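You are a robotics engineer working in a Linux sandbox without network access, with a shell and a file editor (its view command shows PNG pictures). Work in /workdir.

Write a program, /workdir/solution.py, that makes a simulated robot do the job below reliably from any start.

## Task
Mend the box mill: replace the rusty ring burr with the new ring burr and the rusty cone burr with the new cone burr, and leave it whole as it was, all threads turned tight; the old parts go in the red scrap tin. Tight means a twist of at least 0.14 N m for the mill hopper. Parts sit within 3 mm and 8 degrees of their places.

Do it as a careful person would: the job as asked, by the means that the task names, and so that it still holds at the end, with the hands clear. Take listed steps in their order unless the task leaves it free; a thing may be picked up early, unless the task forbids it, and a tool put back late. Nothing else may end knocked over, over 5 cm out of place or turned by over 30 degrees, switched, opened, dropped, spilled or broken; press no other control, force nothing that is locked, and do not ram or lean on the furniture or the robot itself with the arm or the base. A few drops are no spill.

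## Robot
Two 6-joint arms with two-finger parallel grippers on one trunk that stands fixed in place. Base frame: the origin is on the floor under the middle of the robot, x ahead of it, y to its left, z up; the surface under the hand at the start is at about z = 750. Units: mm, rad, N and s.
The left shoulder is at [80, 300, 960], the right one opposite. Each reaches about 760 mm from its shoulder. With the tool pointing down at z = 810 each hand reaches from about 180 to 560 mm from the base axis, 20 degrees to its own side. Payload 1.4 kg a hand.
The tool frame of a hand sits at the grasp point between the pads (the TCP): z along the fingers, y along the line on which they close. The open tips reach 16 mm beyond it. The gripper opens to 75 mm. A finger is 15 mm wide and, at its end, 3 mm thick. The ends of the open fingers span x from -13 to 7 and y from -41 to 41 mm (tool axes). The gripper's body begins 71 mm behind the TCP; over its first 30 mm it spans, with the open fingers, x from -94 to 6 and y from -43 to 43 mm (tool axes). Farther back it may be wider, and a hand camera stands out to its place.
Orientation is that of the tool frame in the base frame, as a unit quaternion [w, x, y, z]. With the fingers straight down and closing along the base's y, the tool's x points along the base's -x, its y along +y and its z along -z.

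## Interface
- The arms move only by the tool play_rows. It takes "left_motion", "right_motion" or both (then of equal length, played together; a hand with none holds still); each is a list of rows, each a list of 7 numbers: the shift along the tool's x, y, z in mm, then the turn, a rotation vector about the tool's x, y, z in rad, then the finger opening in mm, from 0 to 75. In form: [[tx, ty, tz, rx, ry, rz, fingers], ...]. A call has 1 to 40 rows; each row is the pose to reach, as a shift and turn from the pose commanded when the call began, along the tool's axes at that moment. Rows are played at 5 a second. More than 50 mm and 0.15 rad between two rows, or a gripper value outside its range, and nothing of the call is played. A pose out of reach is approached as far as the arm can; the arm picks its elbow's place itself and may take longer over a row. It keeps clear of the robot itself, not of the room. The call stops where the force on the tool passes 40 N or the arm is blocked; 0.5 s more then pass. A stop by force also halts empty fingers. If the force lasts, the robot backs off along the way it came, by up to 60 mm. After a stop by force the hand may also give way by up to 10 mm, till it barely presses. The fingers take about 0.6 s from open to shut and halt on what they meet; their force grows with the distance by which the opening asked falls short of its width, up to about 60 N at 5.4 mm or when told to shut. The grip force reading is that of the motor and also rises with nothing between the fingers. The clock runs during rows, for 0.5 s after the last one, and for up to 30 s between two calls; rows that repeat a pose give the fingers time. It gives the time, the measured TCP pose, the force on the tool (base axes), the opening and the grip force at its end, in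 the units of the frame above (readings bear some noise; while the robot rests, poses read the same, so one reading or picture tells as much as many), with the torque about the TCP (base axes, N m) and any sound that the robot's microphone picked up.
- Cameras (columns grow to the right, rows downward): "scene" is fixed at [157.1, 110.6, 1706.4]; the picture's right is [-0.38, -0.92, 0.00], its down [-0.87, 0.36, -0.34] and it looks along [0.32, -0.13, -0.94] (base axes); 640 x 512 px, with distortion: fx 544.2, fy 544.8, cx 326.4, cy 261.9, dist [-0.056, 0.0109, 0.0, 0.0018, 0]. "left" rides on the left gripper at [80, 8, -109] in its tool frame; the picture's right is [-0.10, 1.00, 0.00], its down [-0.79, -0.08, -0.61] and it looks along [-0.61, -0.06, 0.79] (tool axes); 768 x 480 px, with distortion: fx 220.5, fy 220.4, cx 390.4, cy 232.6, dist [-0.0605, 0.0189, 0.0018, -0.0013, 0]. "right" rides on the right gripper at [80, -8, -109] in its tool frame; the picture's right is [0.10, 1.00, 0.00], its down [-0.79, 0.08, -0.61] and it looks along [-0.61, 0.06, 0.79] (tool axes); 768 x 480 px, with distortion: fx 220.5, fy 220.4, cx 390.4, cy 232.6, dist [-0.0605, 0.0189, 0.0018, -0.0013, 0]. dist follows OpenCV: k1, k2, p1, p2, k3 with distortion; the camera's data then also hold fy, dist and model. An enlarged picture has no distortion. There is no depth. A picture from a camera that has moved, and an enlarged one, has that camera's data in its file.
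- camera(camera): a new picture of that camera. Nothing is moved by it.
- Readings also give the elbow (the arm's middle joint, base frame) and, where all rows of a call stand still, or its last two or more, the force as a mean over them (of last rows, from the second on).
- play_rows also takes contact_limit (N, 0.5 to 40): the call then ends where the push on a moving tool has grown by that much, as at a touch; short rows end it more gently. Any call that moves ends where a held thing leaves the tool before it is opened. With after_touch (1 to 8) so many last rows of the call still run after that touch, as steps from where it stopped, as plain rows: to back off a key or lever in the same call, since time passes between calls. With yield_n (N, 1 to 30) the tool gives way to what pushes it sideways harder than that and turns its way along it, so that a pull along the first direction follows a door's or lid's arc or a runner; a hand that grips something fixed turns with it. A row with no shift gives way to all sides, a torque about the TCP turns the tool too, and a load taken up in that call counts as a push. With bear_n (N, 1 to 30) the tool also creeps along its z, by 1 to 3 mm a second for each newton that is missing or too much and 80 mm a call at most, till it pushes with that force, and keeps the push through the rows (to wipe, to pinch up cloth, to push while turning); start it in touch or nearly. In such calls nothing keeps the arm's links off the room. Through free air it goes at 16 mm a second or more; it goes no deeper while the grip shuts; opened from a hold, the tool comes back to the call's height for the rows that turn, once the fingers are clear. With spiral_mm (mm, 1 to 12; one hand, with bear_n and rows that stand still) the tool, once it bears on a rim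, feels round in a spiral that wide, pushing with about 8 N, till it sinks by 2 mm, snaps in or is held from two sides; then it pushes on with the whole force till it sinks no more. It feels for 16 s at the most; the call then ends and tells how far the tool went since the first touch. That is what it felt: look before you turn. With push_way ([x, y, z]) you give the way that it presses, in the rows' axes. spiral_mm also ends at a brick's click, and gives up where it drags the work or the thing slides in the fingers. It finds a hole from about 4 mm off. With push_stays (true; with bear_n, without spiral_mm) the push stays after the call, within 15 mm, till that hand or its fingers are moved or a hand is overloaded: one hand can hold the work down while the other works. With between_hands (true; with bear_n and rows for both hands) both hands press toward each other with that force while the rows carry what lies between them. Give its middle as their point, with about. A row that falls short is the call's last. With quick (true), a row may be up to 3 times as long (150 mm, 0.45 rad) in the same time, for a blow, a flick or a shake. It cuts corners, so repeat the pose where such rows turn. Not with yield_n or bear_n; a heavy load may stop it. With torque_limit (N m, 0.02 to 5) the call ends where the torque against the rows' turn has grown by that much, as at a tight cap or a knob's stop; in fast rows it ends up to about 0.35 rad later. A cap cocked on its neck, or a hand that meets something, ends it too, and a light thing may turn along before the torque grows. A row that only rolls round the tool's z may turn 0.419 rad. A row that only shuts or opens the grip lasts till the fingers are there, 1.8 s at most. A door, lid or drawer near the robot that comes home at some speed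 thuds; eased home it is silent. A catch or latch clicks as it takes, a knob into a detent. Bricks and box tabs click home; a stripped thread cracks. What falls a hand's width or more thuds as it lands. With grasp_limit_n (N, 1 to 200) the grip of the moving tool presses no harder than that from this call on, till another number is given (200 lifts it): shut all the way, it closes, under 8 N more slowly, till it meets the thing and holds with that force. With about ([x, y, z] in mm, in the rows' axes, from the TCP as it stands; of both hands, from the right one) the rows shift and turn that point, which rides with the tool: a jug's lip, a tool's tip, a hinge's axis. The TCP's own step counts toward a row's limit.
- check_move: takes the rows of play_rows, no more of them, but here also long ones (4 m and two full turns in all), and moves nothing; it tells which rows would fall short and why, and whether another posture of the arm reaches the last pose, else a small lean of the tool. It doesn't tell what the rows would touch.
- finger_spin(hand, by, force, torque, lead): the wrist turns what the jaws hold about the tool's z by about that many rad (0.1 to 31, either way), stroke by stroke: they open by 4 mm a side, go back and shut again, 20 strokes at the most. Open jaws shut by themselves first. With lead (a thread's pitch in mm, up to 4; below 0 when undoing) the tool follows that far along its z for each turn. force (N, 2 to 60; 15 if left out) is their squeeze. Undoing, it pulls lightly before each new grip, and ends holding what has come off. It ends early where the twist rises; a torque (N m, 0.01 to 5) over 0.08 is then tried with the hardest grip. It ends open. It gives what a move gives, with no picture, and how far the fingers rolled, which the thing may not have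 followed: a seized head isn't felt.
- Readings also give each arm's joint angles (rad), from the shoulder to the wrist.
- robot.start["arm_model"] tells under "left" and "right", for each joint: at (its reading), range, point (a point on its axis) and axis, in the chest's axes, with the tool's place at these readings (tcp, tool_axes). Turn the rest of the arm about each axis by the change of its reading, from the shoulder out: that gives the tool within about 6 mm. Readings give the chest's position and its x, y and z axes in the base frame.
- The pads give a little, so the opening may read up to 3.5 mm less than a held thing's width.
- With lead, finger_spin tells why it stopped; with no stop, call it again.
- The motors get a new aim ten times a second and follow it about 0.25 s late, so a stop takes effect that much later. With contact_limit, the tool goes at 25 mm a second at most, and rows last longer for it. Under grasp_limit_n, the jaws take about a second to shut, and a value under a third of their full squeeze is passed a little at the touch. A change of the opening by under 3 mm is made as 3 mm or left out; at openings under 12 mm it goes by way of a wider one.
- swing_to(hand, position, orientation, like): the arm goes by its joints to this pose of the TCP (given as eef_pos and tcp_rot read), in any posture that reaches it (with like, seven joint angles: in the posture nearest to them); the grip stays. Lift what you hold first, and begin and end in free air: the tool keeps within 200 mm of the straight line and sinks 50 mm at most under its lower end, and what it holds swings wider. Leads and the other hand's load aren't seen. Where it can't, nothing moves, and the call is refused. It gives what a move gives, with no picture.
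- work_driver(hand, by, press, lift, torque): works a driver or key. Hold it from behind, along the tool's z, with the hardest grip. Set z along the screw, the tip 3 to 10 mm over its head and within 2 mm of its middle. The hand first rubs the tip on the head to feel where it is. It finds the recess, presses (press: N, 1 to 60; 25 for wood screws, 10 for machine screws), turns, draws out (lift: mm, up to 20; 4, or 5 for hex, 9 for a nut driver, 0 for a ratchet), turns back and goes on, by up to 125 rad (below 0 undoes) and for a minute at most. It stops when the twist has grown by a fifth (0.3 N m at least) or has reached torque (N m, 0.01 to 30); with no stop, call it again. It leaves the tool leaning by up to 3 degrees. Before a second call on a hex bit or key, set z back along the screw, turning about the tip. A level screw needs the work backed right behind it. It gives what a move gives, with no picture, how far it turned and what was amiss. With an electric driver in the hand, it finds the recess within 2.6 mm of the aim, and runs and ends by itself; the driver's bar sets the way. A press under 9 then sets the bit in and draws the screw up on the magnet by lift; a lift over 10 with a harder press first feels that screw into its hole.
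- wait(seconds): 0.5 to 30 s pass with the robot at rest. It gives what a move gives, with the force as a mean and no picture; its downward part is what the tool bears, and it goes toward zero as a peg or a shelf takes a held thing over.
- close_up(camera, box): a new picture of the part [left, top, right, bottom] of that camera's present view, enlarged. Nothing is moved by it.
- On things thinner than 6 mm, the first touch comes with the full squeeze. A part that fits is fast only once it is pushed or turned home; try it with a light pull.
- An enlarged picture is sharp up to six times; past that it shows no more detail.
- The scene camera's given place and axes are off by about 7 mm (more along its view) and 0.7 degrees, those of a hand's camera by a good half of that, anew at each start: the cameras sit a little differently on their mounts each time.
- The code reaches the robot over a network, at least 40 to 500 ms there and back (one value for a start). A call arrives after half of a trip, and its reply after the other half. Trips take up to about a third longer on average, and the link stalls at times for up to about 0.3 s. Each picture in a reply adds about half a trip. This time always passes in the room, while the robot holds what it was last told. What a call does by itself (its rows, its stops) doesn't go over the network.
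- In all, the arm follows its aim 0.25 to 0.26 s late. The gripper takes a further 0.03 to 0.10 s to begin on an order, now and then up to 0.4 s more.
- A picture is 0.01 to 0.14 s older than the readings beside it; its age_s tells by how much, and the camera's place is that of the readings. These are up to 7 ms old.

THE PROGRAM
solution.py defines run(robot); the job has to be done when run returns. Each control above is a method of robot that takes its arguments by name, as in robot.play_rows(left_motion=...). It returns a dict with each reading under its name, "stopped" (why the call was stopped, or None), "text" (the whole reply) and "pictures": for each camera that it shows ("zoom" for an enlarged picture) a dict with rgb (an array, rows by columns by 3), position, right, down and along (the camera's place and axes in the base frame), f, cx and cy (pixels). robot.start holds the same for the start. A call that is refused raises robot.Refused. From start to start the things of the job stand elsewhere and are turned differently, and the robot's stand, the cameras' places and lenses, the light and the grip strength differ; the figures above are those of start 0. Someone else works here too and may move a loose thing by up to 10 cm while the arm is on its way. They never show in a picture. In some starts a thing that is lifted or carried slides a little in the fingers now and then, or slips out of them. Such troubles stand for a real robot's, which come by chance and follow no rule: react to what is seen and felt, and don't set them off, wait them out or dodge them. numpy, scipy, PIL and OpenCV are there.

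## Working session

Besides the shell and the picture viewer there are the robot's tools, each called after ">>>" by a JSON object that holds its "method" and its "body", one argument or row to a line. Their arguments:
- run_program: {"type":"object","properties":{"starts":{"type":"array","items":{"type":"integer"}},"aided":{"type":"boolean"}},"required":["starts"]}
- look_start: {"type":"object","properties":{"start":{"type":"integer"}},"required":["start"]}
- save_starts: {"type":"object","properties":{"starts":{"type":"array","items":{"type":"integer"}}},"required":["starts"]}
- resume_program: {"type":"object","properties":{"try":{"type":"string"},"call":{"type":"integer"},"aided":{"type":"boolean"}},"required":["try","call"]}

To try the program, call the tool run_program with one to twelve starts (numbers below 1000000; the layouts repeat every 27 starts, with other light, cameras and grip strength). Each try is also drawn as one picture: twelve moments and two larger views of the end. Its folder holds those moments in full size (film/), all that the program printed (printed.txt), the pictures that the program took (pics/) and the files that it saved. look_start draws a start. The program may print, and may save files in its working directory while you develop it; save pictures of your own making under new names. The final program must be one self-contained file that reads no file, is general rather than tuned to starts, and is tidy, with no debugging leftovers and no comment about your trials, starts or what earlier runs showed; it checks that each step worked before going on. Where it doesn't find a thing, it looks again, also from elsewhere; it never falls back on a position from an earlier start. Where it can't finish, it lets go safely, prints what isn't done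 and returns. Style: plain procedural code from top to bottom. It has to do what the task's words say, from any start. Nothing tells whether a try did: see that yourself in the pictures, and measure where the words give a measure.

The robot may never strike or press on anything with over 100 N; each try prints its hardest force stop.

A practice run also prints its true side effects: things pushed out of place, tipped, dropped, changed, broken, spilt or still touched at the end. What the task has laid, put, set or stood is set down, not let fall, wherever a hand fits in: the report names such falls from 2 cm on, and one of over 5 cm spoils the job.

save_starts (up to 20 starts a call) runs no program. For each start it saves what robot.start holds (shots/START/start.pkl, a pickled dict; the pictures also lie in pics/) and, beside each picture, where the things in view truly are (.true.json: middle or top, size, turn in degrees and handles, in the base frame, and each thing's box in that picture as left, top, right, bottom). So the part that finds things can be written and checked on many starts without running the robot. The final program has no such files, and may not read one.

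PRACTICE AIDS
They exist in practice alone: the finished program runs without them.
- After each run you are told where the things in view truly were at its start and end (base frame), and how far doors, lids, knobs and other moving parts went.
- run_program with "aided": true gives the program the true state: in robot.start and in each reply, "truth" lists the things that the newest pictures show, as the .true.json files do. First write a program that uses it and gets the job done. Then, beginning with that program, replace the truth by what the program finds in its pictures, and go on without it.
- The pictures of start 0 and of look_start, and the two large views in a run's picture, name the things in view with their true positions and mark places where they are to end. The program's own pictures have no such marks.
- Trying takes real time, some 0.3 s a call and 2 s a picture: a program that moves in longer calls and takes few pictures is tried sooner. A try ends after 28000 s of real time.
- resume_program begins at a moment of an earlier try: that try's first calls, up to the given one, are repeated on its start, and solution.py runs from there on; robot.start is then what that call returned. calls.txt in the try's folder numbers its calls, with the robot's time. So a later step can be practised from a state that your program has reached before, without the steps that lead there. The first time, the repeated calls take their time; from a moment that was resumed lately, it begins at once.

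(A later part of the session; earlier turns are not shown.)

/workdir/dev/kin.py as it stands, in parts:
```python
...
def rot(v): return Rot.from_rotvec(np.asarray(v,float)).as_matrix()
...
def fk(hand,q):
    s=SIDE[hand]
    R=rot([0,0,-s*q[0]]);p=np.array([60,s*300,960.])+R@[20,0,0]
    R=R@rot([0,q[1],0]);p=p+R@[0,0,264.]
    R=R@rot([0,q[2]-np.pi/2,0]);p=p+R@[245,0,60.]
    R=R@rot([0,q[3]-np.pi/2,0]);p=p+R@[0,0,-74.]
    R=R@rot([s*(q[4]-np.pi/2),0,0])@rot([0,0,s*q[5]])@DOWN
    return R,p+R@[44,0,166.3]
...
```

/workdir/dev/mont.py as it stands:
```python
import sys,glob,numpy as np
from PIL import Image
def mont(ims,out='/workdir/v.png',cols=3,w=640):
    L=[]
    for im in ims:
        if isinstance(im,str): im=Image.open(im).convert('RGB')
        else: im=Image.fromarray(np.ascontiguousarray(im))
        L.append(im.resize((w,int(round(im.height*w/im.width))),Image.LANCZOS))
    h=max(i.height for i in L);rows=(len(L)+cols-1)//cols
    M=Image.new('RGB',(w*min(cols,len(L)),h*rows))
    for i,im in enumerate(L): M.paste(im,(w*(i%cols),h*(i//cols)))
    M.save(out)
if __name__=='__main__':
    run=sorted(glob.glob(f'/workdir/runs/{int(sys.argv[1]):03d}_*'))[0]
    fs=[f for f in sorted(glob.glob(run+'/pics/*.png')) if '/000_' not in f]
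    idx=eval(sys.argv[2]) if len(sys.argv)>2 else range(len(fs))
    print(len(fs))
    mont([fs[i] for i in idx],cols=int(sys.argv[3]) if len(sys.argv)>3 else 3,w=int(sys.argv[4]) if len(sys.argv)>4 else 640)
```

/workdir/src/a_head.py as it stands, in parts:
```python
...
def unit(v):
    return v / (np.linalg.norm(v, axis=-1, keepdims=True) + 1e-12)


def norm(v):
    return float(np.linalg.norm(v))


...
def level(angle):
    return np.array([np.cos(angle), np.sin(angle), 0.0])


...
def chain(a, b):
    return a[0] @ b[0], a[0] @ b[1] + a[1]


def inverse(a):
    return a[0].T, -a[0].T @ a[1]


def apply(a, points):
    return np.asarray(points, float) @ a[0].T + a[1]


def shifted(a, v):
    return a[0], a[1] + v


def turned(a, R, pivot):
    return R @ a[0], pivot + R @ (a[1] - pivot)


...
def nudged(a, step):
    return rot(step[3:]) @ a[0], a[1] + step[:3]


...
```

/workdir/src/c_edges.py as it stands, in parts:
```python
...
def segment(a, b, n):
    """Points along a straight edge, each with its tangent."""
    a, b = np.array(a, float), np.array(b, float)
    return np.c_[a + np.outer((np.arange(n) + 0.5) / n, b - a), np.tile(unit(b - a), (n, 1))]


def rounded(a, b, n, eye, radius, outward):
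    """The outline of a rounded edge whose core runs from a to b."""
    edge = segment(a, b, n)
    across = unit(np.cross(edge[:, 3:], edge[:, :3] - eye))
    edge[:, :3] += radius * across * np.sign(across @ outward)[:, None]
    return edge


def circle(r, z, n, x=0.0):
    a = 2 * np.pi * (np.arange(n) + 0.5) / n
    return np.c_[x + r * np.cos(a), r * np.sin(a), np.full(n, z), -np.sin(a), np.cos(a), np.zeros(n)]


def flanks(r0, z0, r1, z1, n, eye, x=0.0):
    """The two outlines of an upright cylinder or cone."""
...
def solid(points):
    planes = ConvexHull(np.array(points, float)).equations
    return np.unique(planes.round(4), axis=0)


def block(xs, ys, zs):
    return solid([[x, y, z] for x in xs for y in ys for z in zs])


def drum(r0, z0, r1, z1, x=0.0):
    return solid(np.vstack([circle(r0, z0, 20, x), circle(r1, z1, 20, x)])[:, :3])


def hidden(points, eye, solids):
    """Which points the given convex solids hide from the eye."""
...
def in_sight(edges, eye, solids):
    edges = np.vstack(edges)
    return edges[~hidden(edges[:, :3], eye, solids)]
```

```bash
cd /workdir/src; cat > d_fit.py <<'E'
# ---------------------------------------------------------------- fitting models to pictures

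def as_picture(data):
    """A picture with its camera's pose (columns right, down, along) and a smoothed copy."""
    axes = np.array([data['right'], data['down'], data['along']], float).T
    pic = {key: data[key] for key in ('rgb', 'f', 'cx', 'cy')}
    pic.update(pose=(Rotation.from_matrix(axes).as_matrix(), np.array(data['position'], float)),
               fy=data.get('fy', data['f']), dist=data.get('dist'), blockers=[],
               img=cv2.GaussianBlur(16 * np.sqrt(data['rgb'].astype(np.float32) + 8), (0, 0), 0.8))
    return pic


def project(pic, points):
    c = apply(inverse(pic['pose']), np.atleast_2d(points))
    x, y = (c[:, :2] / c[:, 2:].clip(min=1)).T
    if pic['dist'] is not None:
        k1, k2, p1, p2, k3 = pic['dist']
        r2 = (x * x + y * y).clip(max=6)
        g = 1 + k1 * r2 + k2 * r2 ** 2 + k3 * r2 ** 3
        x, y = x * g + 2 * p1 * x * y + p2 * (r2 + 2 * x * x), y * g + p1 * (r2 + 2 * y * y) + 2 * p2 * x * y
    return np.c_[pic['cx'] + pic['f'] * x, pic['cy'] + pic['fy'] * y]


def px_per_mm(pic, point):
    return pic['f'] / max(30.0, (point - pic['pose'][1]) @ pic['pose'][0][:, 2])


def seen(pic, points, border=4):
    """Which points lie within the picture and aren't hidden by the hand or what it holds."""
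    uv = project(pic, points)
    ok = ((uv > border) & (uv < np.array(pic['rgb'].shape[1::-1]) - 1 - border)).all(1)
    for frame, solids in pic['blockers']:
        ok &= ~hidden(apply(inverse(frame), points), apply(inverse(frame), pic['pose'][1]), solids)
    return ok


def outline(pic, shape, pose):
    """The model's visible edge points, their pixels and the normals there."""
    edges = shape(apply(inverse(pose), pic['pose'][1]))
    edges = edges[seen(pic, apply(pose, edges[:, :3]))]
    points = apply(pose, edges[:, :3])
    uv = project(pic, points)
    along = unit(project(pic, points + 0.1 * edges[:, 3:] @ pose[0].T) - uv)
    return points, uv, np.c_[-along[:, 1], along[:, 0]]


def sample(img, uv):
    uv = uv.astype(np.float32)
    return cv2.remap(img, uv[..., 0], uv[..., 1], cv2.INTER_LINEAR, borderMode=cv2.BORDER_REPLICATE)


def nearest_edges(pic, uv, normals, width):
    """For each point, the way along its normal to the likeliest edge, and that edge's weight."""
    steps = np.arange(-int(2.5 * width) - 3, int(2.5 * width) + 4.0)
    rays = uv[:, None] + normals[:, None] * steps[:, None]
    along = np.c_[-normals[:, 1], normals[:, 0]][:, None]
    profile = sum(sample(pic['img'], rays + k * along) for k in (-2, 0, 2)) / 3
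    slope = np.linalg.norm(profile[:, 2:] - profile[:, :-2], axis=2) / 2
    left, mid, right = slope[:, :-2], slope[:, 1:-1], slope[:, 2:]
    weight = ((mid > left) & (mid >= right)) * mid ** 2 / (mid ** 2 + 25)
    k = (weight ** 0.5 * np.exp(-0.5 * (steps[2:-2] / width) ** 2)).argmax(1)
    i = np.arange(len(k))
    a, b, c = left[i, k], mid[i, k], right[i, k]
    return steps[2:-2][k] + (0.5 * (a - c) / np.minimum(a - 2 * b + c, -1e-6)).clip(-0.5, 0.5), weight[i, k]


def stiffness(shift, turn, axes=np.eye(3)):
    """Inverse covariance of a pose with these spreads (mm, degrees) along the given axes."""
    out = np.zeros((6, 6))
    out[:3, :3] = axes @ np.diag(np.ones(3) / np.square(shift)) @ axes.T
    out[3:, 3:] = axes @ np.diag(np.ones(3) / np.square(np.array(turn) * DEG)) @ axes.T
    return out


def fit(pics, shape, pose, prior, widths=(2.0, 1.4, 1.0, 0.6, 0.4, 0.3, 0.3), anchor=None):
    """Draw the model onto the pictures' edges.  Gives the pose, its inverse covariance
    and the share of the model's visible edges that the pictures bear out."""
    anchor = pose if anchor is None else anchor
    for width in widths:
        rows, ways, weights, spreads = [], [], [], []
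        for pic in pics:
            points, uv, normals = outline(pic, shape, pose)
            if len(points) < 5:
                continue
            spread = max(1.3, width * px_per_mm(pic, points.mean(0)))
            way, weight = nearest_edges(pic, uv, normals, spread)
            push = np.array([((project(pic, points + 0.01 * e) - uv) * normals).sum(1) for e in (X, Y, Z)]).T * 100
            rows.append(np.c_[push, np.cross(points - pose[1], push)])
            ways.append(way)
            weights.append(weight)
            spreads.append(np.full(len(way), 0.4 * spread))
        if not rows:
            return pose, np.zeros((6, 6)), 0.0
        rows, ways, weights, spreads = map(np.concatenate, (rows, ways, weights, spreads))
        step, pull = np.zeros(6), prior @ gap(pose, anchor)
        for _ in range(5):
            miss = (ways - rows @ step) / spreads
            trust = weights / (1 + miss ** 2) / (2.5 * spreads) ** 2
            info = (rows.T * trust) @ rows
            step = np.linalg.solve(info + prior, (rows.T * trust) @ ways + pull)
        pose = nudged(pose, step)
    return pose, info, float((weights ** 0.5 * (abs(miss) < 2)).sum() / max(len(miss), 30))


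def seek(pic, shape, poses, reach, grain=1.0):
    """Slide each pose across the picture by up to reach; gives (score, pose), the best first."""
    middle = np.mean([pose[1] for pose in poses], axis=0)
    scale = min(1.0, 1 / (grain * px_per_mm(pic, middle)))
    small = cv2.resize(pic['img'], None, fx=scale, fy=scale, interpolation=cv2.INTER_AREA)
    gx, gy = cv2.Sobel(small, -1, 1, 0) / 8, cv2.Sobel(small, -1, 0, 1) / 8
    full = np.sqrt((gx ** 2 + gy ** 2).sum(2))
    r = int(reach * px_per_mm(pic, middle) * scale) + 1
    maps = []
    for k in range(12):
        part = np.linalg.norm(gx * np.cos(k * 15 * DEG) + gy * np.sin(k * 15 * DEG), axis=2)
        score = (part / (full + 1e-3)) ** 6 * full / (full + 6)
        maps.append(np.pad(cv2.GaussianBlur(score.astype(np.float32), (0, 0), 0.7), r + 1))
    found = []
    for pose in poses:
        points, uv, normals = outline(pic, shape, pose)
        total = np.zeros((2 * r + 1, 2 * r + 1), np.float32)
        kinds = np.rint(np.arctan2(normals[:, 1], normals[:, 0]) / (15 * DEG)).astype(int) % 12
        for (u, v), k in zip(np.rint((uv + 0.5) * scale + 0.5).astype(int), kinds):
            total += maps[k][v:v + 2 * r + 1, u:u + 2 * r + 1]
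        v, u = np.unravel_index(total.argmax(), total.shape)
        size = scale * px_per_mm(pic, points.mean(0) if len(points) else middle)
        found.append((total.max() / max(len(uv), 30), shifted(pose, pic['pose'][0] @ [u - r, v - r, 0] / size)))
    return sorted(found, key=lambda item: -item[0])


E
cat > e_shapes.py <<'E'
# ---------------------------------------------------------------- the things' shapes

def finger_edges(opening):
    def shape(eye):
        edges = []
        for s in (1, -1):
            for (x0, y0, z0), (x1, y1, z1), n in (((3.5, 0, 15.9), (-6.4, 0, 15.9), 12),
                                                  ((-8.7, 0, 14), (-37.4, 0, -28), 24),
                                                  ((6.6, 2.25, 14), (6.45, 5.9, -6), 20),
                                                  ((6.4, 7.1, -12), (6.8, 18.4, -40), 20)):
                edges.append(segment([x0, s * (opening / 2 + y0), z0], [x1, s * (opening / 2 + y1), z1], n))
        return np.vstack(edges)
    return shape


def hand_solids(opening):
    """The fingers and the gripper's body in the tool frame, a little oversize."""
    slices = ((17, -8.5, 3), (-9, -26, 7.8), (-71, -68, 33))
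    solids = [block((-95, 8), (-75, 75), (-160, -68))]
    for s in (1, -1):
        for pair in (slices[:2], slices[1:]):
            solids.append(solid([[x, s * (opening / 2 + y), z]
                                 for z, back, out in pair for x in (back, 7.8) for y in (-0.6, out)]))
    return solids


BOX_SOLIDS = [block((-49.8, 49.8), (-49.8, 49.8), (76.2, 78.5)), block((-46, 46), (-46, 46), (8, 74))]
HOPPER_SOLID = drum(28.4, 0.3, 28.4, 49.7)
CRANK_SOLIDS = [drum(9.5, 0.3, 9.5, 19.5), block((0, 74), (-6, 6), (0.3, 3.5)), drum(11.5, 4, 11.5, 30, 68)]


def raised(planes, z):
    return np.c_[planes[:, :3], planes[:, 3] - planes[:, 2] * z]


def box_edges(eye):
    edges = []
    for k in range(4):
        u = level(k * np.pi / 2)
        v = np.cross(Z, u)
        for half, low, high in ((49.5, 76.5, 78.0), (53.0, 1.5, 8.5)):
            near = eye @ u > half
            core = half * u + (low if near else high) * Z
            edges.append(rounded(core - 47 * v, core + 47 * v, 24, eye, 1.5, u - Z if near else u + Z))
    return edges


def whole_mill(eye):
    edges = box_edges(eye) + [circle(29, 135, 60), circle(25.75, 135, 60), flanks(29, 88, 29, 132, 12, eye)]
    return in_sight(edges, eye, BOX_SOLIDS + [raised(HOPPER_SOLID, 85)] + [raised(s, 141) for s in CRANK_SOLIDS])


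E
cd ../dev; cat > core.py <<'E'
import glob as _g,os as _o
for _f in sorted(_g.glob('/workdir/src/*.py')):
    if not _o.path.basename(_f).startswith('z'): exec(compile(open(_f).read(),_f,'exec'))
np.set_printoptions(precision=2,suppress=True,linewidth=200)
def draw(pic,shape,pose,img=None,col=(0,255,0)):
    im=np.ascontiguousarray(pic['rgb']).copy() if img is None else img
    for u,v in outline(pic,shape,pose)[1]: cv2.circle(im,(int(u*16),int(v*16)),14,col,-1,cv2.LINE_AA,4)
    return im
E
cat > runs.py <<'E'
import pickle,glob,numpy as np
from PIL import Image
def folder(n,s=None): return sorted(glob.glob(f'/workdir/runs/{int(n):03d}_start'+('*' if s is None else str(s))))[0]
def load(n,s=None,rgb=True):
    d=folder(n,s);L=[]
    with open(d+'/log.pkl','rb') as f:
        while True:
            try: L.append(pickle.load(f))
            except EOFError: break
    fs=[f for f in sorted(glob.glob(d+'/pics/*.png')) if '/000_' not in f]
    fs.sort(key=lambda f:int(f.split('/')[-1].split('_')[0]))
    P=[p for nm,k,r in L[1:] for p in r['pictures'].values()]
    for p,f in zip(P[::-1],fs[::-1]):
        p['file']=f
        if rgb: p['rgb']=np.array(Image.open(f).convert('RGB'))
    return L
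E
cat > cal5.py <<'E'
from core import *
import kin,runs,pickle,time
from mont import mont
OUT=[]
for s in(8,13):
    L=runs.load(6,s);T={t['name']:t for t in L[0][2]['truth']}['box mill'];M=(rot(Z*T['yaw']*DEG),np.r_[T['centre'][:2],750]);mount={};prev=None
    for nm,k,r in L:
        if 'left_eef_pos' in r: prev,rd=(rd if prev is not None or nm!='start' else r),r
        if nm!='close_up': continue
        h=k['camera'];pic=as_picture(r['pictures']['zoom']);q=np.delete(rd[h+'_joint angles'],2);tool=(kin.fk(h,q)[0],np.array(rd[h+'_eef_pos']))
        if h not in mount:
            pic['pose']=chain(inverse(tool),pic['pose']);sh=finger_edges(rd[h+'_grip_width']);I=(np.eye(3),np.zeros(3))
            c=seek(pic,sh,[shifted(I,pic['pose'][0][:,2]*d) for d in range(-12,13,2)],12,0.5)[0]
            P,info,sc=fit([pic],sh,c[1],stiffness(4,.3),anchor=I);mount[h]=chain(inverse(P),pic['pose']);print(h,'fingers',c[0],sc,gap(I,P)*[1,1,1,57,57,57],np.sqrt(np.diag(np.linalg.inv(info+stiffness(4,.3))))[:3])
            continue
        pic['pose']=chain(tool,mount[h]);pic['blockers']=[(tool,hand_solids(75))];t0=time.time()
        c=seek(pic,whole_mill,[turned(shifted(M,Z*dz),rot(Z*a*DEG),M[1]) for a in(-4,0,4) for dz in(-10,0,10)],40,1.5)[0]
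        P,info,sc=fit([pic],whole_mill,c[1],stiffness(30,5),(4,4,3,2,1.4,1,.6,.4,.3,.3))
        true=chain(M,chain(inverse(P),tool));OUT.append((s,h,q,np.delete(prev[h+'_joint angles'],2),true,tool,sc,pic,P))
        print(s,h,round(c[0],2),round(sc,2),gap(tool,true)*[1,1,1,57,57,57],np.sqrt(np.diag(np.linalg.inv(info+stiffness(30,5))))*[1,1,1,57,57,57]) if len(OUT)%4==0 or sc<.6 else 0
pickle.dump([o[:7] for o in OUT],open('cal5.pkl','wb'))
E
time python3 cal5.py
```

```text
left fingers 0.65875465 0.9185097217559814 [ 0.565 -0.694 -2.626 -0.06   0.123 -0.103] [0.089 0.1   0.198]
8 left 0.57 0.92 [ 0.753 -2.843 -4.352  1.247 -1.673 -4.296] [0.214 0.168 0.225 0.085 0.1   0.132]
8 left 0.56 0.92 [ 1.278 -2.29  -4.374  1.511 -1.752 -4.272] [0.325 0.22  0.238 0.099 0.136 0.136]
8 left 0.59 0.8 [ 1.782 -8.194 -2.47   1.026 -2.075 -4.336] [0.213 0.283 0.257 0.128 0.105 0.157]
8 left 0.56 0.5 [-0.761  4.222  2.582  1.965 -0.51  -3.806] [0.762 0.519 0.298 0.23  0.319 0.214]
8 left 0.57 0.95 [ 1.24  -0.994 -3.183  2.3   -1.679 -3.617] [0.24  0.2   0.186 0.101 0.118 0.13 ]
right fingers 0.63269967 0.9212925434112549 [-4.725  1.427  6.482  0.103  0.215  0.043] [0.091 0.095 0.205]
8 right 0.54 0.85 [-0.427 -8.702 -7.464 -2.176  4.143 -0.261] [0.148 0.157 0.292 0.075 0.079 0.14 ]
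8 right 0.57 0.92 [-0.6   -7.013 -5.468 -1.616  4.479 -0.319] [0.17  0.175 0.264 0.083 0.088 0.146]
8 right 0.57 0.87 [ 0.949 -6.903 -3.934 -2.004  4.13  -0.376] [0.23  0.188 0.264 0.092 0.11  0.16 ]
8 right 0.6 0.76 [  2.912 -10.721  -5.067  -2.265   4.219  -0.188] [0.209 0.148 0.303 0.076 0.101 0.184]
left fingers 0.63416374 0.9540845155715942 [-3.727  1.959  3.357  0.184  0.328 -0.219] [0.091 0.097 0.196]
13 left 0.61 0.86 [ 2.314  4.386 -3.154  0.112  2.396  2.864] [0.156 0.123 0.3   0.063 0.08  0.143]
13 left 0.53 0.81 [ 2.176  6.488 -4.387 -0.448  2.425  1.876] [0.188 0.158 0.279 0.077 0.088 0.145]
13 left 0.61 0.76 [ 1.873  6.495 -3.626 -0.756  1.137  1.564] [0.191 0.18  0.284 0.086 0.091 0.155]
13 left 0.64 0.79 [-9.8    4.573  0.178 -0.877 -0.342  3.442] [0.218 0.253 0.37  0.144 0.136 0.167]
right fingers 0.5560342 0.8414208292961121 [ 3.99  -0.151  4.944 -0.094  0.233  0.068] [0.09  0.103 0.207]
13 right 0.6 0.87 [-4.213  6.148 -1.243  1.479 -0.394 -1.984] [0.226 0.254 0.241 0.122 0.104 0.165]
13 right 0.52 0.73 [-5.146  6.518 -1.621  0.035  1.368 -2.042] [0.274 0.251 0.319 0.127 0.135 0.257]
13 right 0.59 0.91 [-6.08   7.472 -1.985  2.512  0.032 -0.873] [0.27  0.317 0.191 0.125 0.116 0.151]
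13 right 0.61 0.79 [-5.133  8.535 -1.992  1.988  0.44  -2.661] [0.313 0.31  0.276 0.124 0.117 0.183]
real	0m10.668s
user	0m9.901s
sys	0m0.764s
```

```bash
cd /workdir/dev; cat > cal6.py <<'E'
from core import *
import kin,pickle
D=[d for d in pickle.load(open('cal5.pkl','rb')) if d[6]>.65]
def levers(h,q):
    # gravity torque of a unit mass at the wrist and of links, per joint
    def height(q):
        R,p=kin.fk(h,q);return np.array([(p+R@[-44,0,-100])[2]])
    return np.array([(height(q+1e-5*e)-height(q))[0]/1e-5 for e in np.eye(6)])/300
def jac(h,q): return np.array([gap(kin.fk(h,q),kin.fk(h,q+1e-5*e))/1e-5 for e in np.eye(6)]).T
keys=sorted({(d[0],d[1]) for d in D});sg=np.array([.3,.3,.3,.15*DEG,.15*DEG,.15*DEG])
for use in('o','ob','obs','obsm'):
  print(use)
  for key in keys:
    A=[];b=[]
    for s,h,q,qp,true,tool,sc in D:
        if (s,h)!=key: continue
        J=jac(h,q);lv=levers(h,q);dr=np.sign(q-qp)
        Mi=np.zeros((6,3));Mi[:2,:2]=np.eye(2);Mi[:,2]=np.r_[np.cross(Z,true[1]-[450,0,750]),Z]
        C=np.zeros((6,6));C[:3,:3]=tool[0];C[3:,3:]=tool[0]
        A.append(np.c_[J,J*dr*('b' in use),J*lv*('s' in use),Mi,C*('m' in use)]/sg[:,None]);b.append(gap(tool,true)/sg)
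    A=np.vstack(A);b=np.hstack(b);pr=np.r_[[1/(3*DEG)]*6,[1/(.5*DEG)]*6,[1/(1*DEG)]*6,[3,3,1/(.3*DEG)],[1]*3,[1/(.3*DEG)]*3]
    x=np.linalg.solve(A.T@A+np.diag(pr**2),A.T@b);r=(b-A@x).reshape(-1,6)*sg
    np.set_printoptions(precision=2)
    print(key,len(r),'res',r.std(0)*[1,1,1,57,57,57],'off',x[:6]/DEG,*(('bl',x[6:12]/DEG,'sag',x[12:18]/DEG) if use=='obs' else ()),x[21:]*[1,1,1,57,57,57] if 'm' in use else '')
E
python3 cal6.py
```

```text
o
(8, 'left') 15 res [1.07 1.74 0.78 0.51 0.39 0.34] off [ 0.69  0.25  0.22 -0.41  0.66 -4.08] 
(8, 'right') 16 res [1.36 1.36 1.22 0.48 0.66 0.27] off [-0.81  1.73 -1.7   4.29  0.02  0.15] 
(13, 'left') 16 res [2.58 2.9  1.05 0.78 0.79 0.54] off [-0.6  -0.42  1.03  0.79  0.06  2.72] 
(13, 'right') 15 res [1.85 1.31 1.22 0.5  0.53 0.84] off [ 0.52 -0.09  0.99 -1.92 -0.62  2.23] 
ob
(8, 'left') 15 res [0.84 1.12 0.54 0.51 0.43 0.28] off [ 0.69  0.4  -0.   -0.35  0.69 -4.  ] 
(8, 'right') 16 res [1.3  1.16 1.26 0.47 0.68 0.26] off [-0.78  1.89 -1.95  4.37  0.03  0.17] 
(13, 'left') 16 res [2.35 2.63 0.97 0.78 0.77 0.58] off [-0.59  0.06  0.46  0.79 -0.04  2.41] 
(13, 'right') 15 res [1.59 1.25 1.2  0.52 0.51 0.86] off [ 0.54 -0.45  1.63 -2.29 -0.62  2.18] 
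obs
(8, 'left') 15 res [0.83 1.1  0.39 0.49 0.46 0.27] off [ 0.69  1.41 -1.93 -0.14  0.74 -3.89] bl [-0.17 -0.05  0.03  0.03  0.01  0.07] sag [-0.    0.41 -1.27 -0.56  1.06 -0.  ] 
(8, 'right') 16 res [1.37 1.25 0.81 0.51 0.65 0.26] off [-0.79  4.46 -5.02  4.77 -0.04  0.  ] bl [-0.1   0.02 -0.02 -0.04  0.06 -0.  ] sag [ 0.    1.4  -2.21  0.27  0.05  0.  ] 
(13, 'left') 16 res [2.29 2.56 0.99 0.8  0.79 0.57] off [-0.59 -0.71  0.43  0.88 -0.05  2.46] bl [-0.33 -0.08  0.02 -0.08 -0.19 -0.42] sag [-0.   -0.6  -0.21  1.82  1.12  0.  ] 
(13, 'right') 15 res [1.55 1.1  1.   0.55 0.43 0.87] off [ 0.59 -1.08  5.42 -2.89 -0.6   2.17] bl [-0.07 -0.11 -0.13  0.14  0.12 -0.15] sag [ 0.   -0.08  2.96 -1.37 -4.67  0.  ] 
obsm
(8, 'left') 15 res [0.67 0.8  0.33 0.39 0.47 0.28] off [ 0.74  0.86 -0.85 -0.58  0.8  -3.93] [-2.59 -0.16  0.08  0.14 -0.02  0.05]
(8, 'right') 16 res [0.81 1.28 0.96 0.36 0.26 0.22] off [-0.96  3.01 -5.02  4.05 -0.31 -0.34] [-0.82  1.14  1.52  0.34  0.89 -0.08]
(13, 'left') 16 res [2.26 2.25 1.05 0.56 0.66 0.49] off [-0.58 -1.86 -0.25  0.77 -0.03  2.5 ] [-1.99  0.03  2.74  0.    0.81 -0.03]
(13, 'right') 15 res [1.15 0.99 1.01 0.56 0.37 0.88] off [ 0.46 -1.22  6.04 -3.25 -0.75  2.15] [-1.7   0.72 -2.67  0.26 -0.11 -0.03]
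```

```bash
cd /workdir/dev; cat >> cal6.py <<'E'
print('GP')
for use in('g','gb','gq','gqb','gqbt','bt'):
  R=[]
  for key in keys:
    A=[];b=[];Q=np.array([d[2] for d in D if d[:2]==key]);q0=Q.mean(0)
    for s,h,q,qp,true,tool,sc in D:
        if (s,h)!=key: continue
        J=jac(h,q);dr=np.sign(q-qp);u=q-q0
        Mi=np.zeros((6,3));Mi[:2,:2]=np.eye(2);Mi[:,2]=np.r_[np.cross(Z,true[1]-[450,0,750]),Z]
        C=np.zeros((6,6));C[:3,:3]=tool[0];C[3:,3:]=tool[0]
        B=np.eye(6);B[:3,3:]=np.array([np.cross(e,tool[1]-[60,300*SIDE[h],900]) for e in np.eye(3)]).T
        A.append(np.c_[J,J*dr*('b' in use),J*u*('g' in use),J*u*u*('q' in use),Mi,C*('t' in use),B*('t' in use)]/sg[:,None]);b.append(gap(tool,true)/sg)
    A=np.vstack(A);b=np.hstack(b);pr=np.r_[[1/(3*DEG)]*6,[1/(.5*DEG)]*6,[1/(2*DEG)]*12,[3,3,1/(.3*DEG)],[1]*3,[1/(.5*DEG)]*3,[.5]*3,[1/(.5*DEG)]*3]
    x=np.linalg.solve(A.T@A+np.diag(pr**2),A.T@b);r=(b-A@x).reshape(-1,6)*sg;R.append(r)
    if use=='gqb': print(key,'bl',x[6:12]/DEG,'gain',x[12:18]/DEG,'quad',x[18:24]/DEG,Q.std(0))
  print(use,np.vstack(R).std(0)*[1,1,1,57,57,57])
E
python3 cal6.py | sed -n '/GP/,$p'
```

```text
GP
g [1.66 1.61 0.94 0.6  0.6  0.55]
gb [1.51 1.47 0.89 0.59 0.61 0.56]
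gq [1.61 1.21 0.93 0.6  0.61 0.56]
(8, 'left') bl [-0.1  -0.03  0.05  0.04 -0.08  0.07] gain [-1.78 -0.73 -0.38 -0.74  0.14 -0.09] quad [-3.14 -1.29  0.53 -0.29  0.42  0.08] [0.08 0.14 0.25 0.21 0.21 0.62]
(8, 'right') bl [-0.04  0.02 -0.04  0.01 -0.1  -0.13] gain [-2.33 -0.79  0.37 -1.05 -0.18  0.14] quad [ 0.72  3.32 -1.05 -1.77  1.5   0.11] [0.1  0.17 0.25 0.18 0.22 0.74]
(13, 'left') bl [-0.33 -0.18 -0.03 -0.11 -0.11 -0.06] gain [-1.34  1.96  2.05  1.33 -0.82 -0.73] quad [-7.36 -4.81  3.87  0.42 -0.88  0.12] [0.19 0.17 0.22 0.14 0.24 0.89]
(13, 'right') bl [-0.07 -0.07 -0.03  0.11  0.19 -0.13] gain [ 0.4  -1.   -2.27 -0.7  -1.25 -0.17] quad [-1.48  1.    0.85 -0.55  1.94 -0.14] [0.1  0.15 0.26 0.2  0.24 0.79]
gqb [1.43 1.02 0.87 0.6  0.61 0.57]
gqbt [1.16 0.84 0.75 0.44 0.47 0.51]
bt [1.33 1.35 0.8  0.47 0.47 0.52]
```

```bash
cd /workdir/dev; cat > cal7.py <<'E'
exec(open('cal6.py').read().split("for use in('o'")[0])
for key in keys:
    A=[];b=[];Js=[];S_=[]
    for s,h,q,qp,true,tool,sc in D:
        if (s,h)!=key: continue
        J=jac(h,q);Mi=np.zeros((6,3));Mi[:2,:2]=np.eye(2);Mi[:,2]=np.r_[np.cross(Z,true[1]-[450,0,750]),Z]
        A.append(np.c_[J,Mi]/sg[:,None]);b.append(gap(tool,true)/sg);Js.append(J);S_.append((sc,np.sign(q-qp)))
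    A=np.vstack(A);b=np.hstack(b);pr=np.r_[[1/(3*DEG)]*6,[3,3,1/(.3*DEG)]]
    x=np.linalg.solve(A.T@A+np.diag(pr**2),A.T@b);r=(b-A@x).reshape(-1,6)*sg
    print(key,np.polyfit(r[:,4],r[:,0],1)[0],np.polyfit(-r[:,3],r[:,1],1)[0])
    if key[0]==13 and key[1]=='left':
      for J,rr,(sc,d) in zip(Js,r,S_): print(round(sc,2),rr*[1,1,1,57,57,57],np.linalg.solve(J,rr)/DEG,d)
E
python3 cal7.py
```

```text
(8, 'left') 50.52591554444749 146.89459249828187
(8, 'right') 101.92956362828643 58.075456936327924
(13, 'left') 173.52261347398618 188.65868769842794
0.87 [ 2.545  0.517 -0.559 -0.525  0.371 -0.251] [-0.536  0.659 -0.655  0.088 -0.763 -0.656] [ 1.  1. -1. -1.  1.  1.]
0.86 [-2.215 -4.665  0.896  1.261 -0.946  0.072] [ 1.335 -0.933  1.311 -1.116  1.591  1.292] [-1.  1. -1.  1. -1. -1.]
0.76 [-2.213 -4.138  0.515  1.281 -0.742  0.391] [ 1.426 -0.823  0.928 -1.061  1.694  1.68 ] [-1. -1.  1. -1. -1. -1.]
0.86 [ 3.262  0.722 -0.112 -0.044  0.954  0.048] [-0.749  1.225 -1.371  0.899 -0.734 -0.525] [ 1. -1.  1. -1.  1.  1.]
0.92 [ 1.969  2.255 -1.426 -0.244  0.329 -0.334] [-0.84  -0.147  0.457 -0.681 -0.581 -1.184] [ 1. -1.  1.  1.  1.  1.]
0.74 [-1.546 -2.421  1.578  1.026 -0.577  1.549] [ 1.078 -1.113  0.952 -1.446  1.5    2.76 ] [-1.  1. -1. -1. -1. -1.]
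0.93 [ 3.146 -0.607 -0.629 -0.249  0.804  0.116] [-0.434  1.273 -1.395  0.68  -0.6   -0.253] [ 1. -1.  1.  1.  1.  1.]
0.81 [ 2.082  2.474 -0.016 -0.119  0.842 -0.707] [-1.032  0.519 -0.688  0.608 -1.367 -1.253] [ 1. -1.  1. -1. -1.  1.]
0.86 [ 0.715 -3.862  0.388  0.484  0.283 -0.043] [ 0.752  0.873 -1.102  0.65   0.464  0.637] [-1.  1. -1.  1. -1. -1.]
0.84 [ 0.75  -2.309  0.492  0.883  0.194  0.094] [ 0.807  0.843 -0.956  0.55   0.89   0.749] [ 1. -1.  1.  1. -1. -1.]
0.77 [ 0.235 -2.606  0.317  1.02  -0.303  0.053] [ 0.963  0.439 -0.474  0.164  1.24   0.783] [ 1.  1. -1. -1.  1.  1.]
0.76 [ 0.825  2.304 -0.617 -0.55   0.612 -1.055] [-0.822 -0.377  0.526 -0.735 -1.203 -1.819] [ 1.  1. -1.  1.  1.  1.]
0.91 [ 1.935 -0.956 -1.904 -0.41   0.628  0.052] [-0.302  0.872 -0.853  0.299 -0.674 -0.227] [-1.  1. -1.  1. -1. -1.]
0.81 [ 1.231  2.777 -1.408 -0.703  0.494  0.096] [-0.792 -0.119  0.543 -0.446 -0.908 -0.64 ] [ 1.  1. -1.  1. -1.  1.]
0.69 [-4.003  3.909  0.915 -1.247 -0.476 -0.03 ] [-0.478 -2.302  1.938 -0.88  -0.719 -0.415] [ 1. -1.  1. -1.  1. -1.]
0.79 [-6.032  4.676  2.038 -0.771 -2.079  0.564] [-1.347 -3.253  2.941 -1.692 -0.806 -0.734] [-1.  1. -1.  1. -1. -1.]
(13, 'right') 4.134810543371271 52.41323519728332
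```

```bash
cd /workdir/dev; cat >> cal5.py <<'E'
pickle.dump(OUT,open('cal5full.pkl','wb'))
mont([draw(OUT[i][7],whole_mill,OUT[i][8]) for i in(33,37,46,47)],cols=2,w=768)
E
python3 cal5.py >/dev/null
```

```text
(no output)
```

View /workdir/v.png

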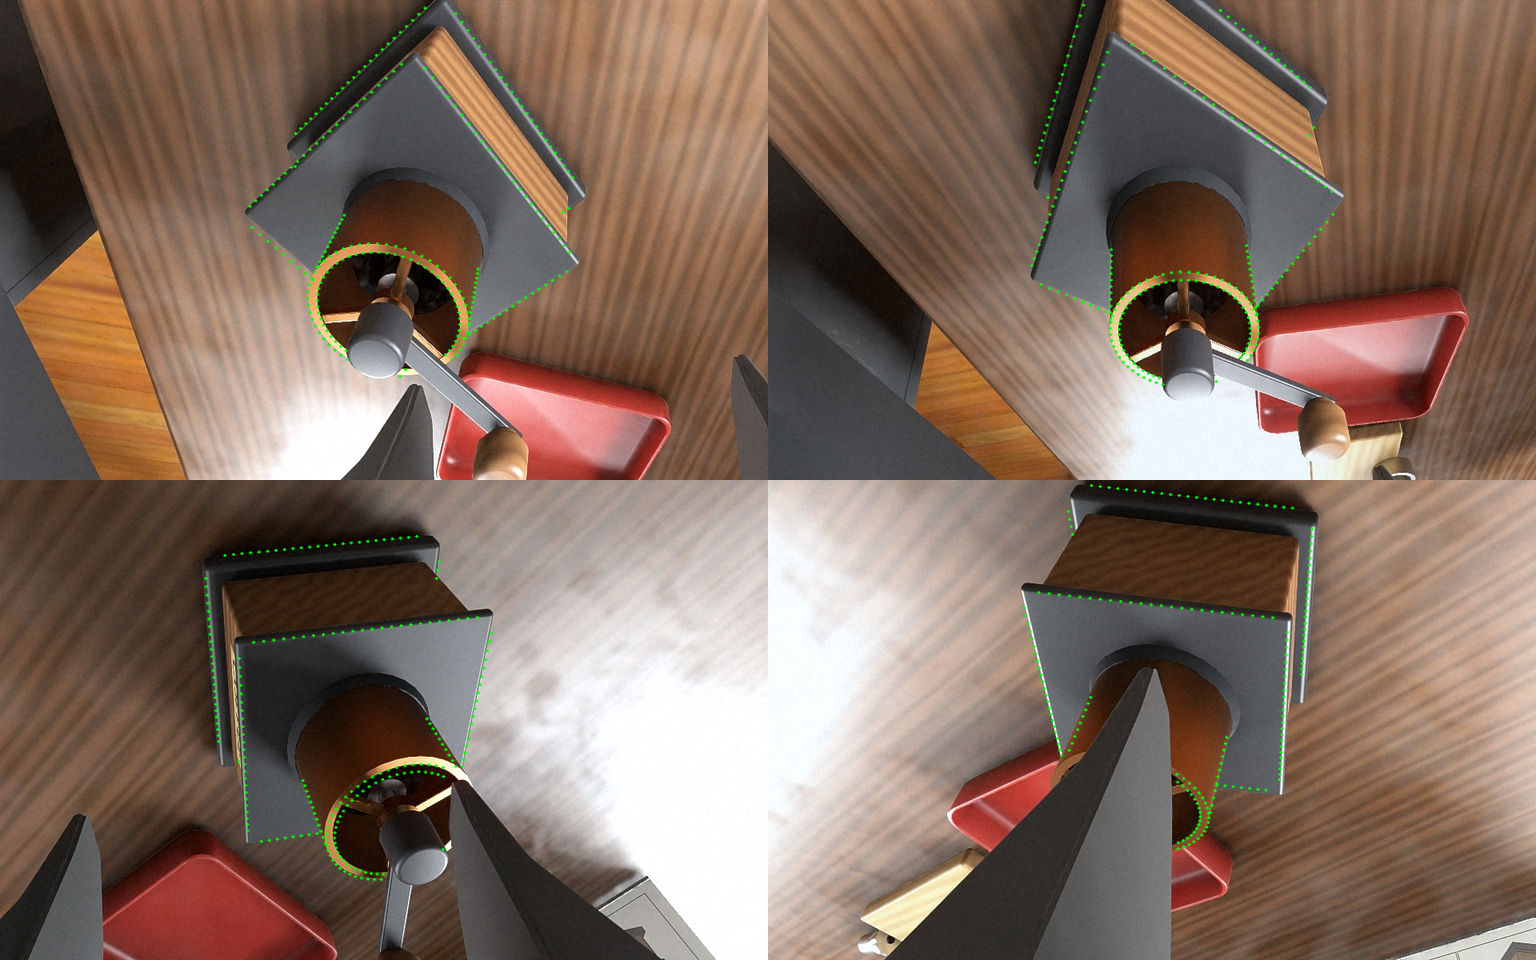

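```bash
cd /workdir/src; python3 - <<'E'
s=open('d_fit.py').read()
s=s.replace("""               img=cv2.GaussianBlur(16 * np.sqrt(data['rgb'].astype(np.float32) + 8), (0, 0), 0.8))
    return pic""","""               img=contrast(data['rgb']))
    return pic""").replace("""def as_picture(data):""","""def contrast(rgb):
    \"\"\"Brightness and warmth, evened out for the light; colour counts most, since glints have none.\"\"\"
    img = cv2.GaussianBlur(rgb.astype(np.float32), (0, 0), 0.8)
    light = cv2.GaussianBlur(img.mean(2), (0, 0), 6)[..., None]
    return np.dstack([0.6 * img.mean(2), 1.5 * (img[..., 0] - img[..., 2])]) * (110 / (light + 30))


def as_picture(data):""")
a=s.index("def nearest_edges");b=s.index("def stiffness")
s=s[:a]+'''def nearest_edges(pic, uv, normals, width, window):
    """For each point, the way along its normal to the likeliest edge, and how clear that edge is."""
    reach = int(max(2.5 * width, window)) + 3
    steps = np.arange(-reach, reach + 1.0)
    rays = uv[:, None] + normals[:, None] * steps[:, None]
    along = np.c_[-normals[:, 1], normals[:, 0]][:, None]
    profile = sum(sample(pic['img'], rays + k * along) for k in (-4, -2, 0, 2, 4)) / 5
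    slope = np.linalg.norm(profile[:, 2:] - profile[:, :-2], axis=2) / 2
    left, mid, right = slope[:, :-2], slope[:, 1:-1], slope[:, 2:]
    peaks = ((mid > left) & (mid >= right)) * mid
    k = (peaks * np.exp(-0.5 * (steps[2:-2] / width) ** 2)).argmax(1)
    i = np.arange(len(k))
    a, b, c = left[i, k], mid[i, k], right[i, k]
    way = steps[2:-2][k] + (0.5 * (a - c) / np.minimum(a - 2 * b + c, -1e-6)).clip(-0.5, 0.5)
    return way, np.sqrt(peaks[i, k] / (mid.max(1) + 1e-3)) * b ** 2 / (b ** 2 + 9)


'''+s[b:]
s=s.replace("""            spread = max(1.3, width * px_per_mm(pic, points.mean(0)))
            way, weight = nearest_edges(pic, uv, normals, spread)""","""            scale = px_per_mm(pic, points.mean(0))
            spread = max(1.3, width * scale)
            way, weight = nearest_edges(pic, uv, normals, spread, 2.5 * scale)""")
s=s.replace("(weights ** 0.5 * (abs(miss) < 2)).sum()","(weights / (1 + (miss / 2) ** 4)).sum()")
open('d_fit.py','w').write(s)
E
cd ../dev; cat > bundle.py <<'E'
from core import *
def bundle(views,mk,G,names,reps=8,widths=None,prior=None,verbose=True):
    """views: list of [pics,pose]; mk(G)(eye)->(edges, visible mask, tags) with fixed point count per eye"""
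    N=len(names)
    for rep in range(reps):
        H=np.eye(N)*1e-2;g=np.zeros(N);parts=[];res={}
        wd=widths[rep] if widths else (1.0 if rep<3 else .4)
        for v in views:
            pics,pose=v[:2];A=[];B=[];b=[];W=[];TG=[]
            for pic in pics:
                eye=apply(inverse(pose),pic['pose'][1]);E,ok,tag=mk(G,eye);ok=ok&seen(pic,apply(pose,E[:,:3]));E=E[ok];P=apply(pose,E[:,:3]);uv=project(pic,P)
                if len(P)<5: continue
                t=unit(project(pic,P+.1*E[:,3:]@pose[0].T)-uv);n=np.c_[-t[:,1],t[:,0]];sc=px_per_mm(pic,P.mean(0));sp=max(1.3,wd*sc)
                d,w=nearest_edges(pic,uv,n,sp,2.5*sc)
                push=np.array([((project(pic,P+.01*e)-uv)*n).sum(1) for e in(X,Y,Z)]).T*100
                B.append(np.c_[push,np.cross(P-pose[1],push)]/sc)
                A.append(np.array([((project(pic,apply(pose,mk({**G,k:G[k]+1e-3},eye)[0][ok,:3]))-uv)*n).sum(1)/1e-3 for k in names]).reshape(N,len(P)).T/sc);b.append(d/sc);W.append(w/(1+(d/sp/.5)**2));TG.append(tag[ok])
            A,B,b,W,TG=map(np.concatenate,(A,B,b,W,TG))
            for t in set(TG): res.setdefault(str(t),[]).extend(abs(b[TG==t]))
            Hb=(B.T*W)@B+(np.diag([1e-3]*3+[1]*3) if prior is None else prior);Hab=(A.T*W)@B;gb=(B.T*W)@b;K=Hab@np.linalg.inv(Hb)
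            H+=(A.T*W)@A-K@Hab.T;g+=(A.T*W)@b-K@gb;parts.append((Hb,Hab,gb))
        x=np.linalg.solve(H,g)
        for k,xx in zip(names,x): G[k]+=xx
        for v,(Hb,Hab,gb) in zip(views,parts): v[1]=nudged(v[1],np.linalg.solve(Hb,gb-Hab.T@x))
    if verbose: print({k:round(float(G[k]),2) for k in names},'\n  res',{k:round(float(np.median(v)),2) for k,v in res.items()})
def pack(items,eye,solids):
    E=np.vstack([e for t,e in items]);return E,~hidden(E[:,:3],eye,solids),np.hstack([[t]*len(e) for t,e in items if len(e)])
E
cat > cal8.py <<'E'
from bundle import *
import pickle
from mont import mont
O=pickle.load(open('cal5full.pkl','rb'))
G=dict(top=51,tlow=76.5,thigh=78.,rr=1.5,foot=54.5,flow=1.5,fhigh=8.5,fr=1.5,hr=29,hz=135,hi=25.75,body=46,hs=29)
def mk(g,eye):
    it=[]
    for k in range(4):
        u=level(k*np.pi/2);v=np.cross(Z,u)
        for nm,half,low,high,r in(('top',g['top']-g['rr'],g['tlow'],g['thigh'],g['rr']),('foot',g['foot']-g['fr'],g['flow'],g['fhigh'],g['fr'])):
            near=eye@u>(49.5 if nm=='top' else 53);core=half*u+(low if near else high)*Z
            it.append((nm+str(near),rounded(core-47*v,core+47*v,24,eye,r,u-Z if near else u+Z)))
    it+=[('rim',circle(g['hr'],g['hz'],60)),('rimi',circle(g['hi'],g['hz'],60)),('side',flanks(g['hs'],88,g['hs'],132,12,eye))]
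    return pack(it,eye,[block((-49,49),(-49,49),(76.5,77.5))]+BOX_SOLIDS[1:]+[raised(HOPPER_SOLID,85)]+[raised(s,141) for s in CRANK_SOLIDS])
def shape(eye): E,ok,t=mk(G,eye);return E[ok]
V=[]
for o in O:
    pic=o[7];pic['img']=contrast(pic['rgb']);V.append([[pic],o[8]])
for rep in range(3):
    SC=[]
    for v in V:
        P,info,sc=fit(v[0],shape,v[1],stiffness(30,5),(3,3,2,2,1.4,1,.6,.4,.3,.3));v[1]=P;SC.append(sc)
    print(np.round(np.percentile(SC,[0,10,50,90]),2))
    bundle(V,mk,G,['top','tlow','thigh','foot','flow','fhigh','hi','hs'],5,[.7,.7,.4,.4,.4])
OUT=[]
for o,v,sc in zip(O,V,SC):
    M=chain(o[4],chain(inverse(o[5]),o[8]));OUT.append(o[:4]+(chain(M,chain(inverse(v[1]),o[5])),o[5],1.0))
pickle.dump(OUT,open('cal5.pkl','wb'))
mont([draw(V[i][0][0],shape,V[i][1]) for i in(33,47)],cols=2,w=768)
E
time python3 cal8.py; python3 cal6.py | grep -v "^(\|^ob\|^o$"; python3 cal6.py | head -10
```

```text
[0.69 0.74 0.82 0.87]
{'top': 51.05, 'tlow': 76.55, 'thigh': 78.13, 'foot': 54.0, 'flow': 4.45, 'fhigh': 11.54, 'hi': 25.76, 'hs': 28.93} 
  res {'topFalse': 0.05, 'rimi': 0.04, 'rim': 0.06, 'topTrue': 0.04, 'footFalse': 0.13, 'side': 0.08, 'footTrue': 0.04}
[0.82 0.83 0.89 0.92]
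{'top': 51.05, 'tlow': 76.56, 'thigh': 78.13, 'foot': 54.0, 'flow': 4.45, 'fhigh': 11.57, 'hi': 25.76, 'hs': 28.93} 
  res {'topFalse': 0.05, 'rimi': 0.04, 'rim': 0.06, 'topTrue': 0.04, 'footFalse': 0.11, 'side': 0.08, 'footTrue': 0.04}
[0.82 0.83 0.89 0.92]
{'top': 51.05, 'tlow': 76.56, 'thigh': 78.13, 'foot': 54.0, 'flow': 4.45, 'fhigh': 11.58, 'hi': 25.76, 'hs': 28.93} 
  res {'topFalse': 0.05, 'rimi': 0.04, 'rim': 0.06, 'topTrue': 0.04, 'footFalse': 0.12, 'side': 0.08, 'footTrue': 0.04}
GP
g [0.66 0.81 0.52 0.25 0.22 0.24]
gb [0.58 0.63 0.49 0.24 0.21 0.23]
gq [0.64 0.74 0.51 0.25 0.22 0.23]
gqb [0.57 0.56 0.48 0.25 0.21 0.22]
gqbt [0.33 0.32 0.26 0.09 0.08 0.12]
bt [0.47 0.52 0.39 0.11 0.11 0.11]
o
(8, 'left') 16 res [0.86 1.28 0.41 0.11 0.17 0.11] off [ 0.8   0.4   0.05 -0.5   0.86 -4.04] 
(8, 'right') 16 res [0.81 1.23 1.01 0.2  0.13 0.12] off [-0.95  1.69 -1.43  3.86 -0.32 -0.15] 
(13, 'left') 16 res [1.06 1.65 0.54 0.19 0.19 0.11] off [-0.59 -0.21  0.95  0.79 -0.12  3.01] 
(13, 'right') 16 res [1.   1.13 1.04 0.22 0.31 0.19] off [ 0.34 -0.08  1.28 -2.64 -0.77  2.24] 
ob
(8, 'left') 16 res [0.56 0.64 0.35 0.12 0.15 0.09] off [ 0.8   0.53 -0.14 -0.48  0.92 -3.92] 
(8, 'right') 16 res [0.68 1.01 1.07 0.2  0.18 0.13] off [-0.93  1.88 -1.73  3.95 -0.31 -0.14] 
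(13, 'left') 16 res [0.81 1.17 0.41 0.2  0.16 0.22] off [-0.57  0.22  0.45  0.79 -0.19  2.79] 
(13, 'right') 16 res [0.87 0.99 1.03 0.22 0.29 0.19] off [ 0.34 -0.15  1.43 -2.76 -0.73  2.3 ] 
real	0m31.656s
user	0m31.137s
sys	0m0.599s
```

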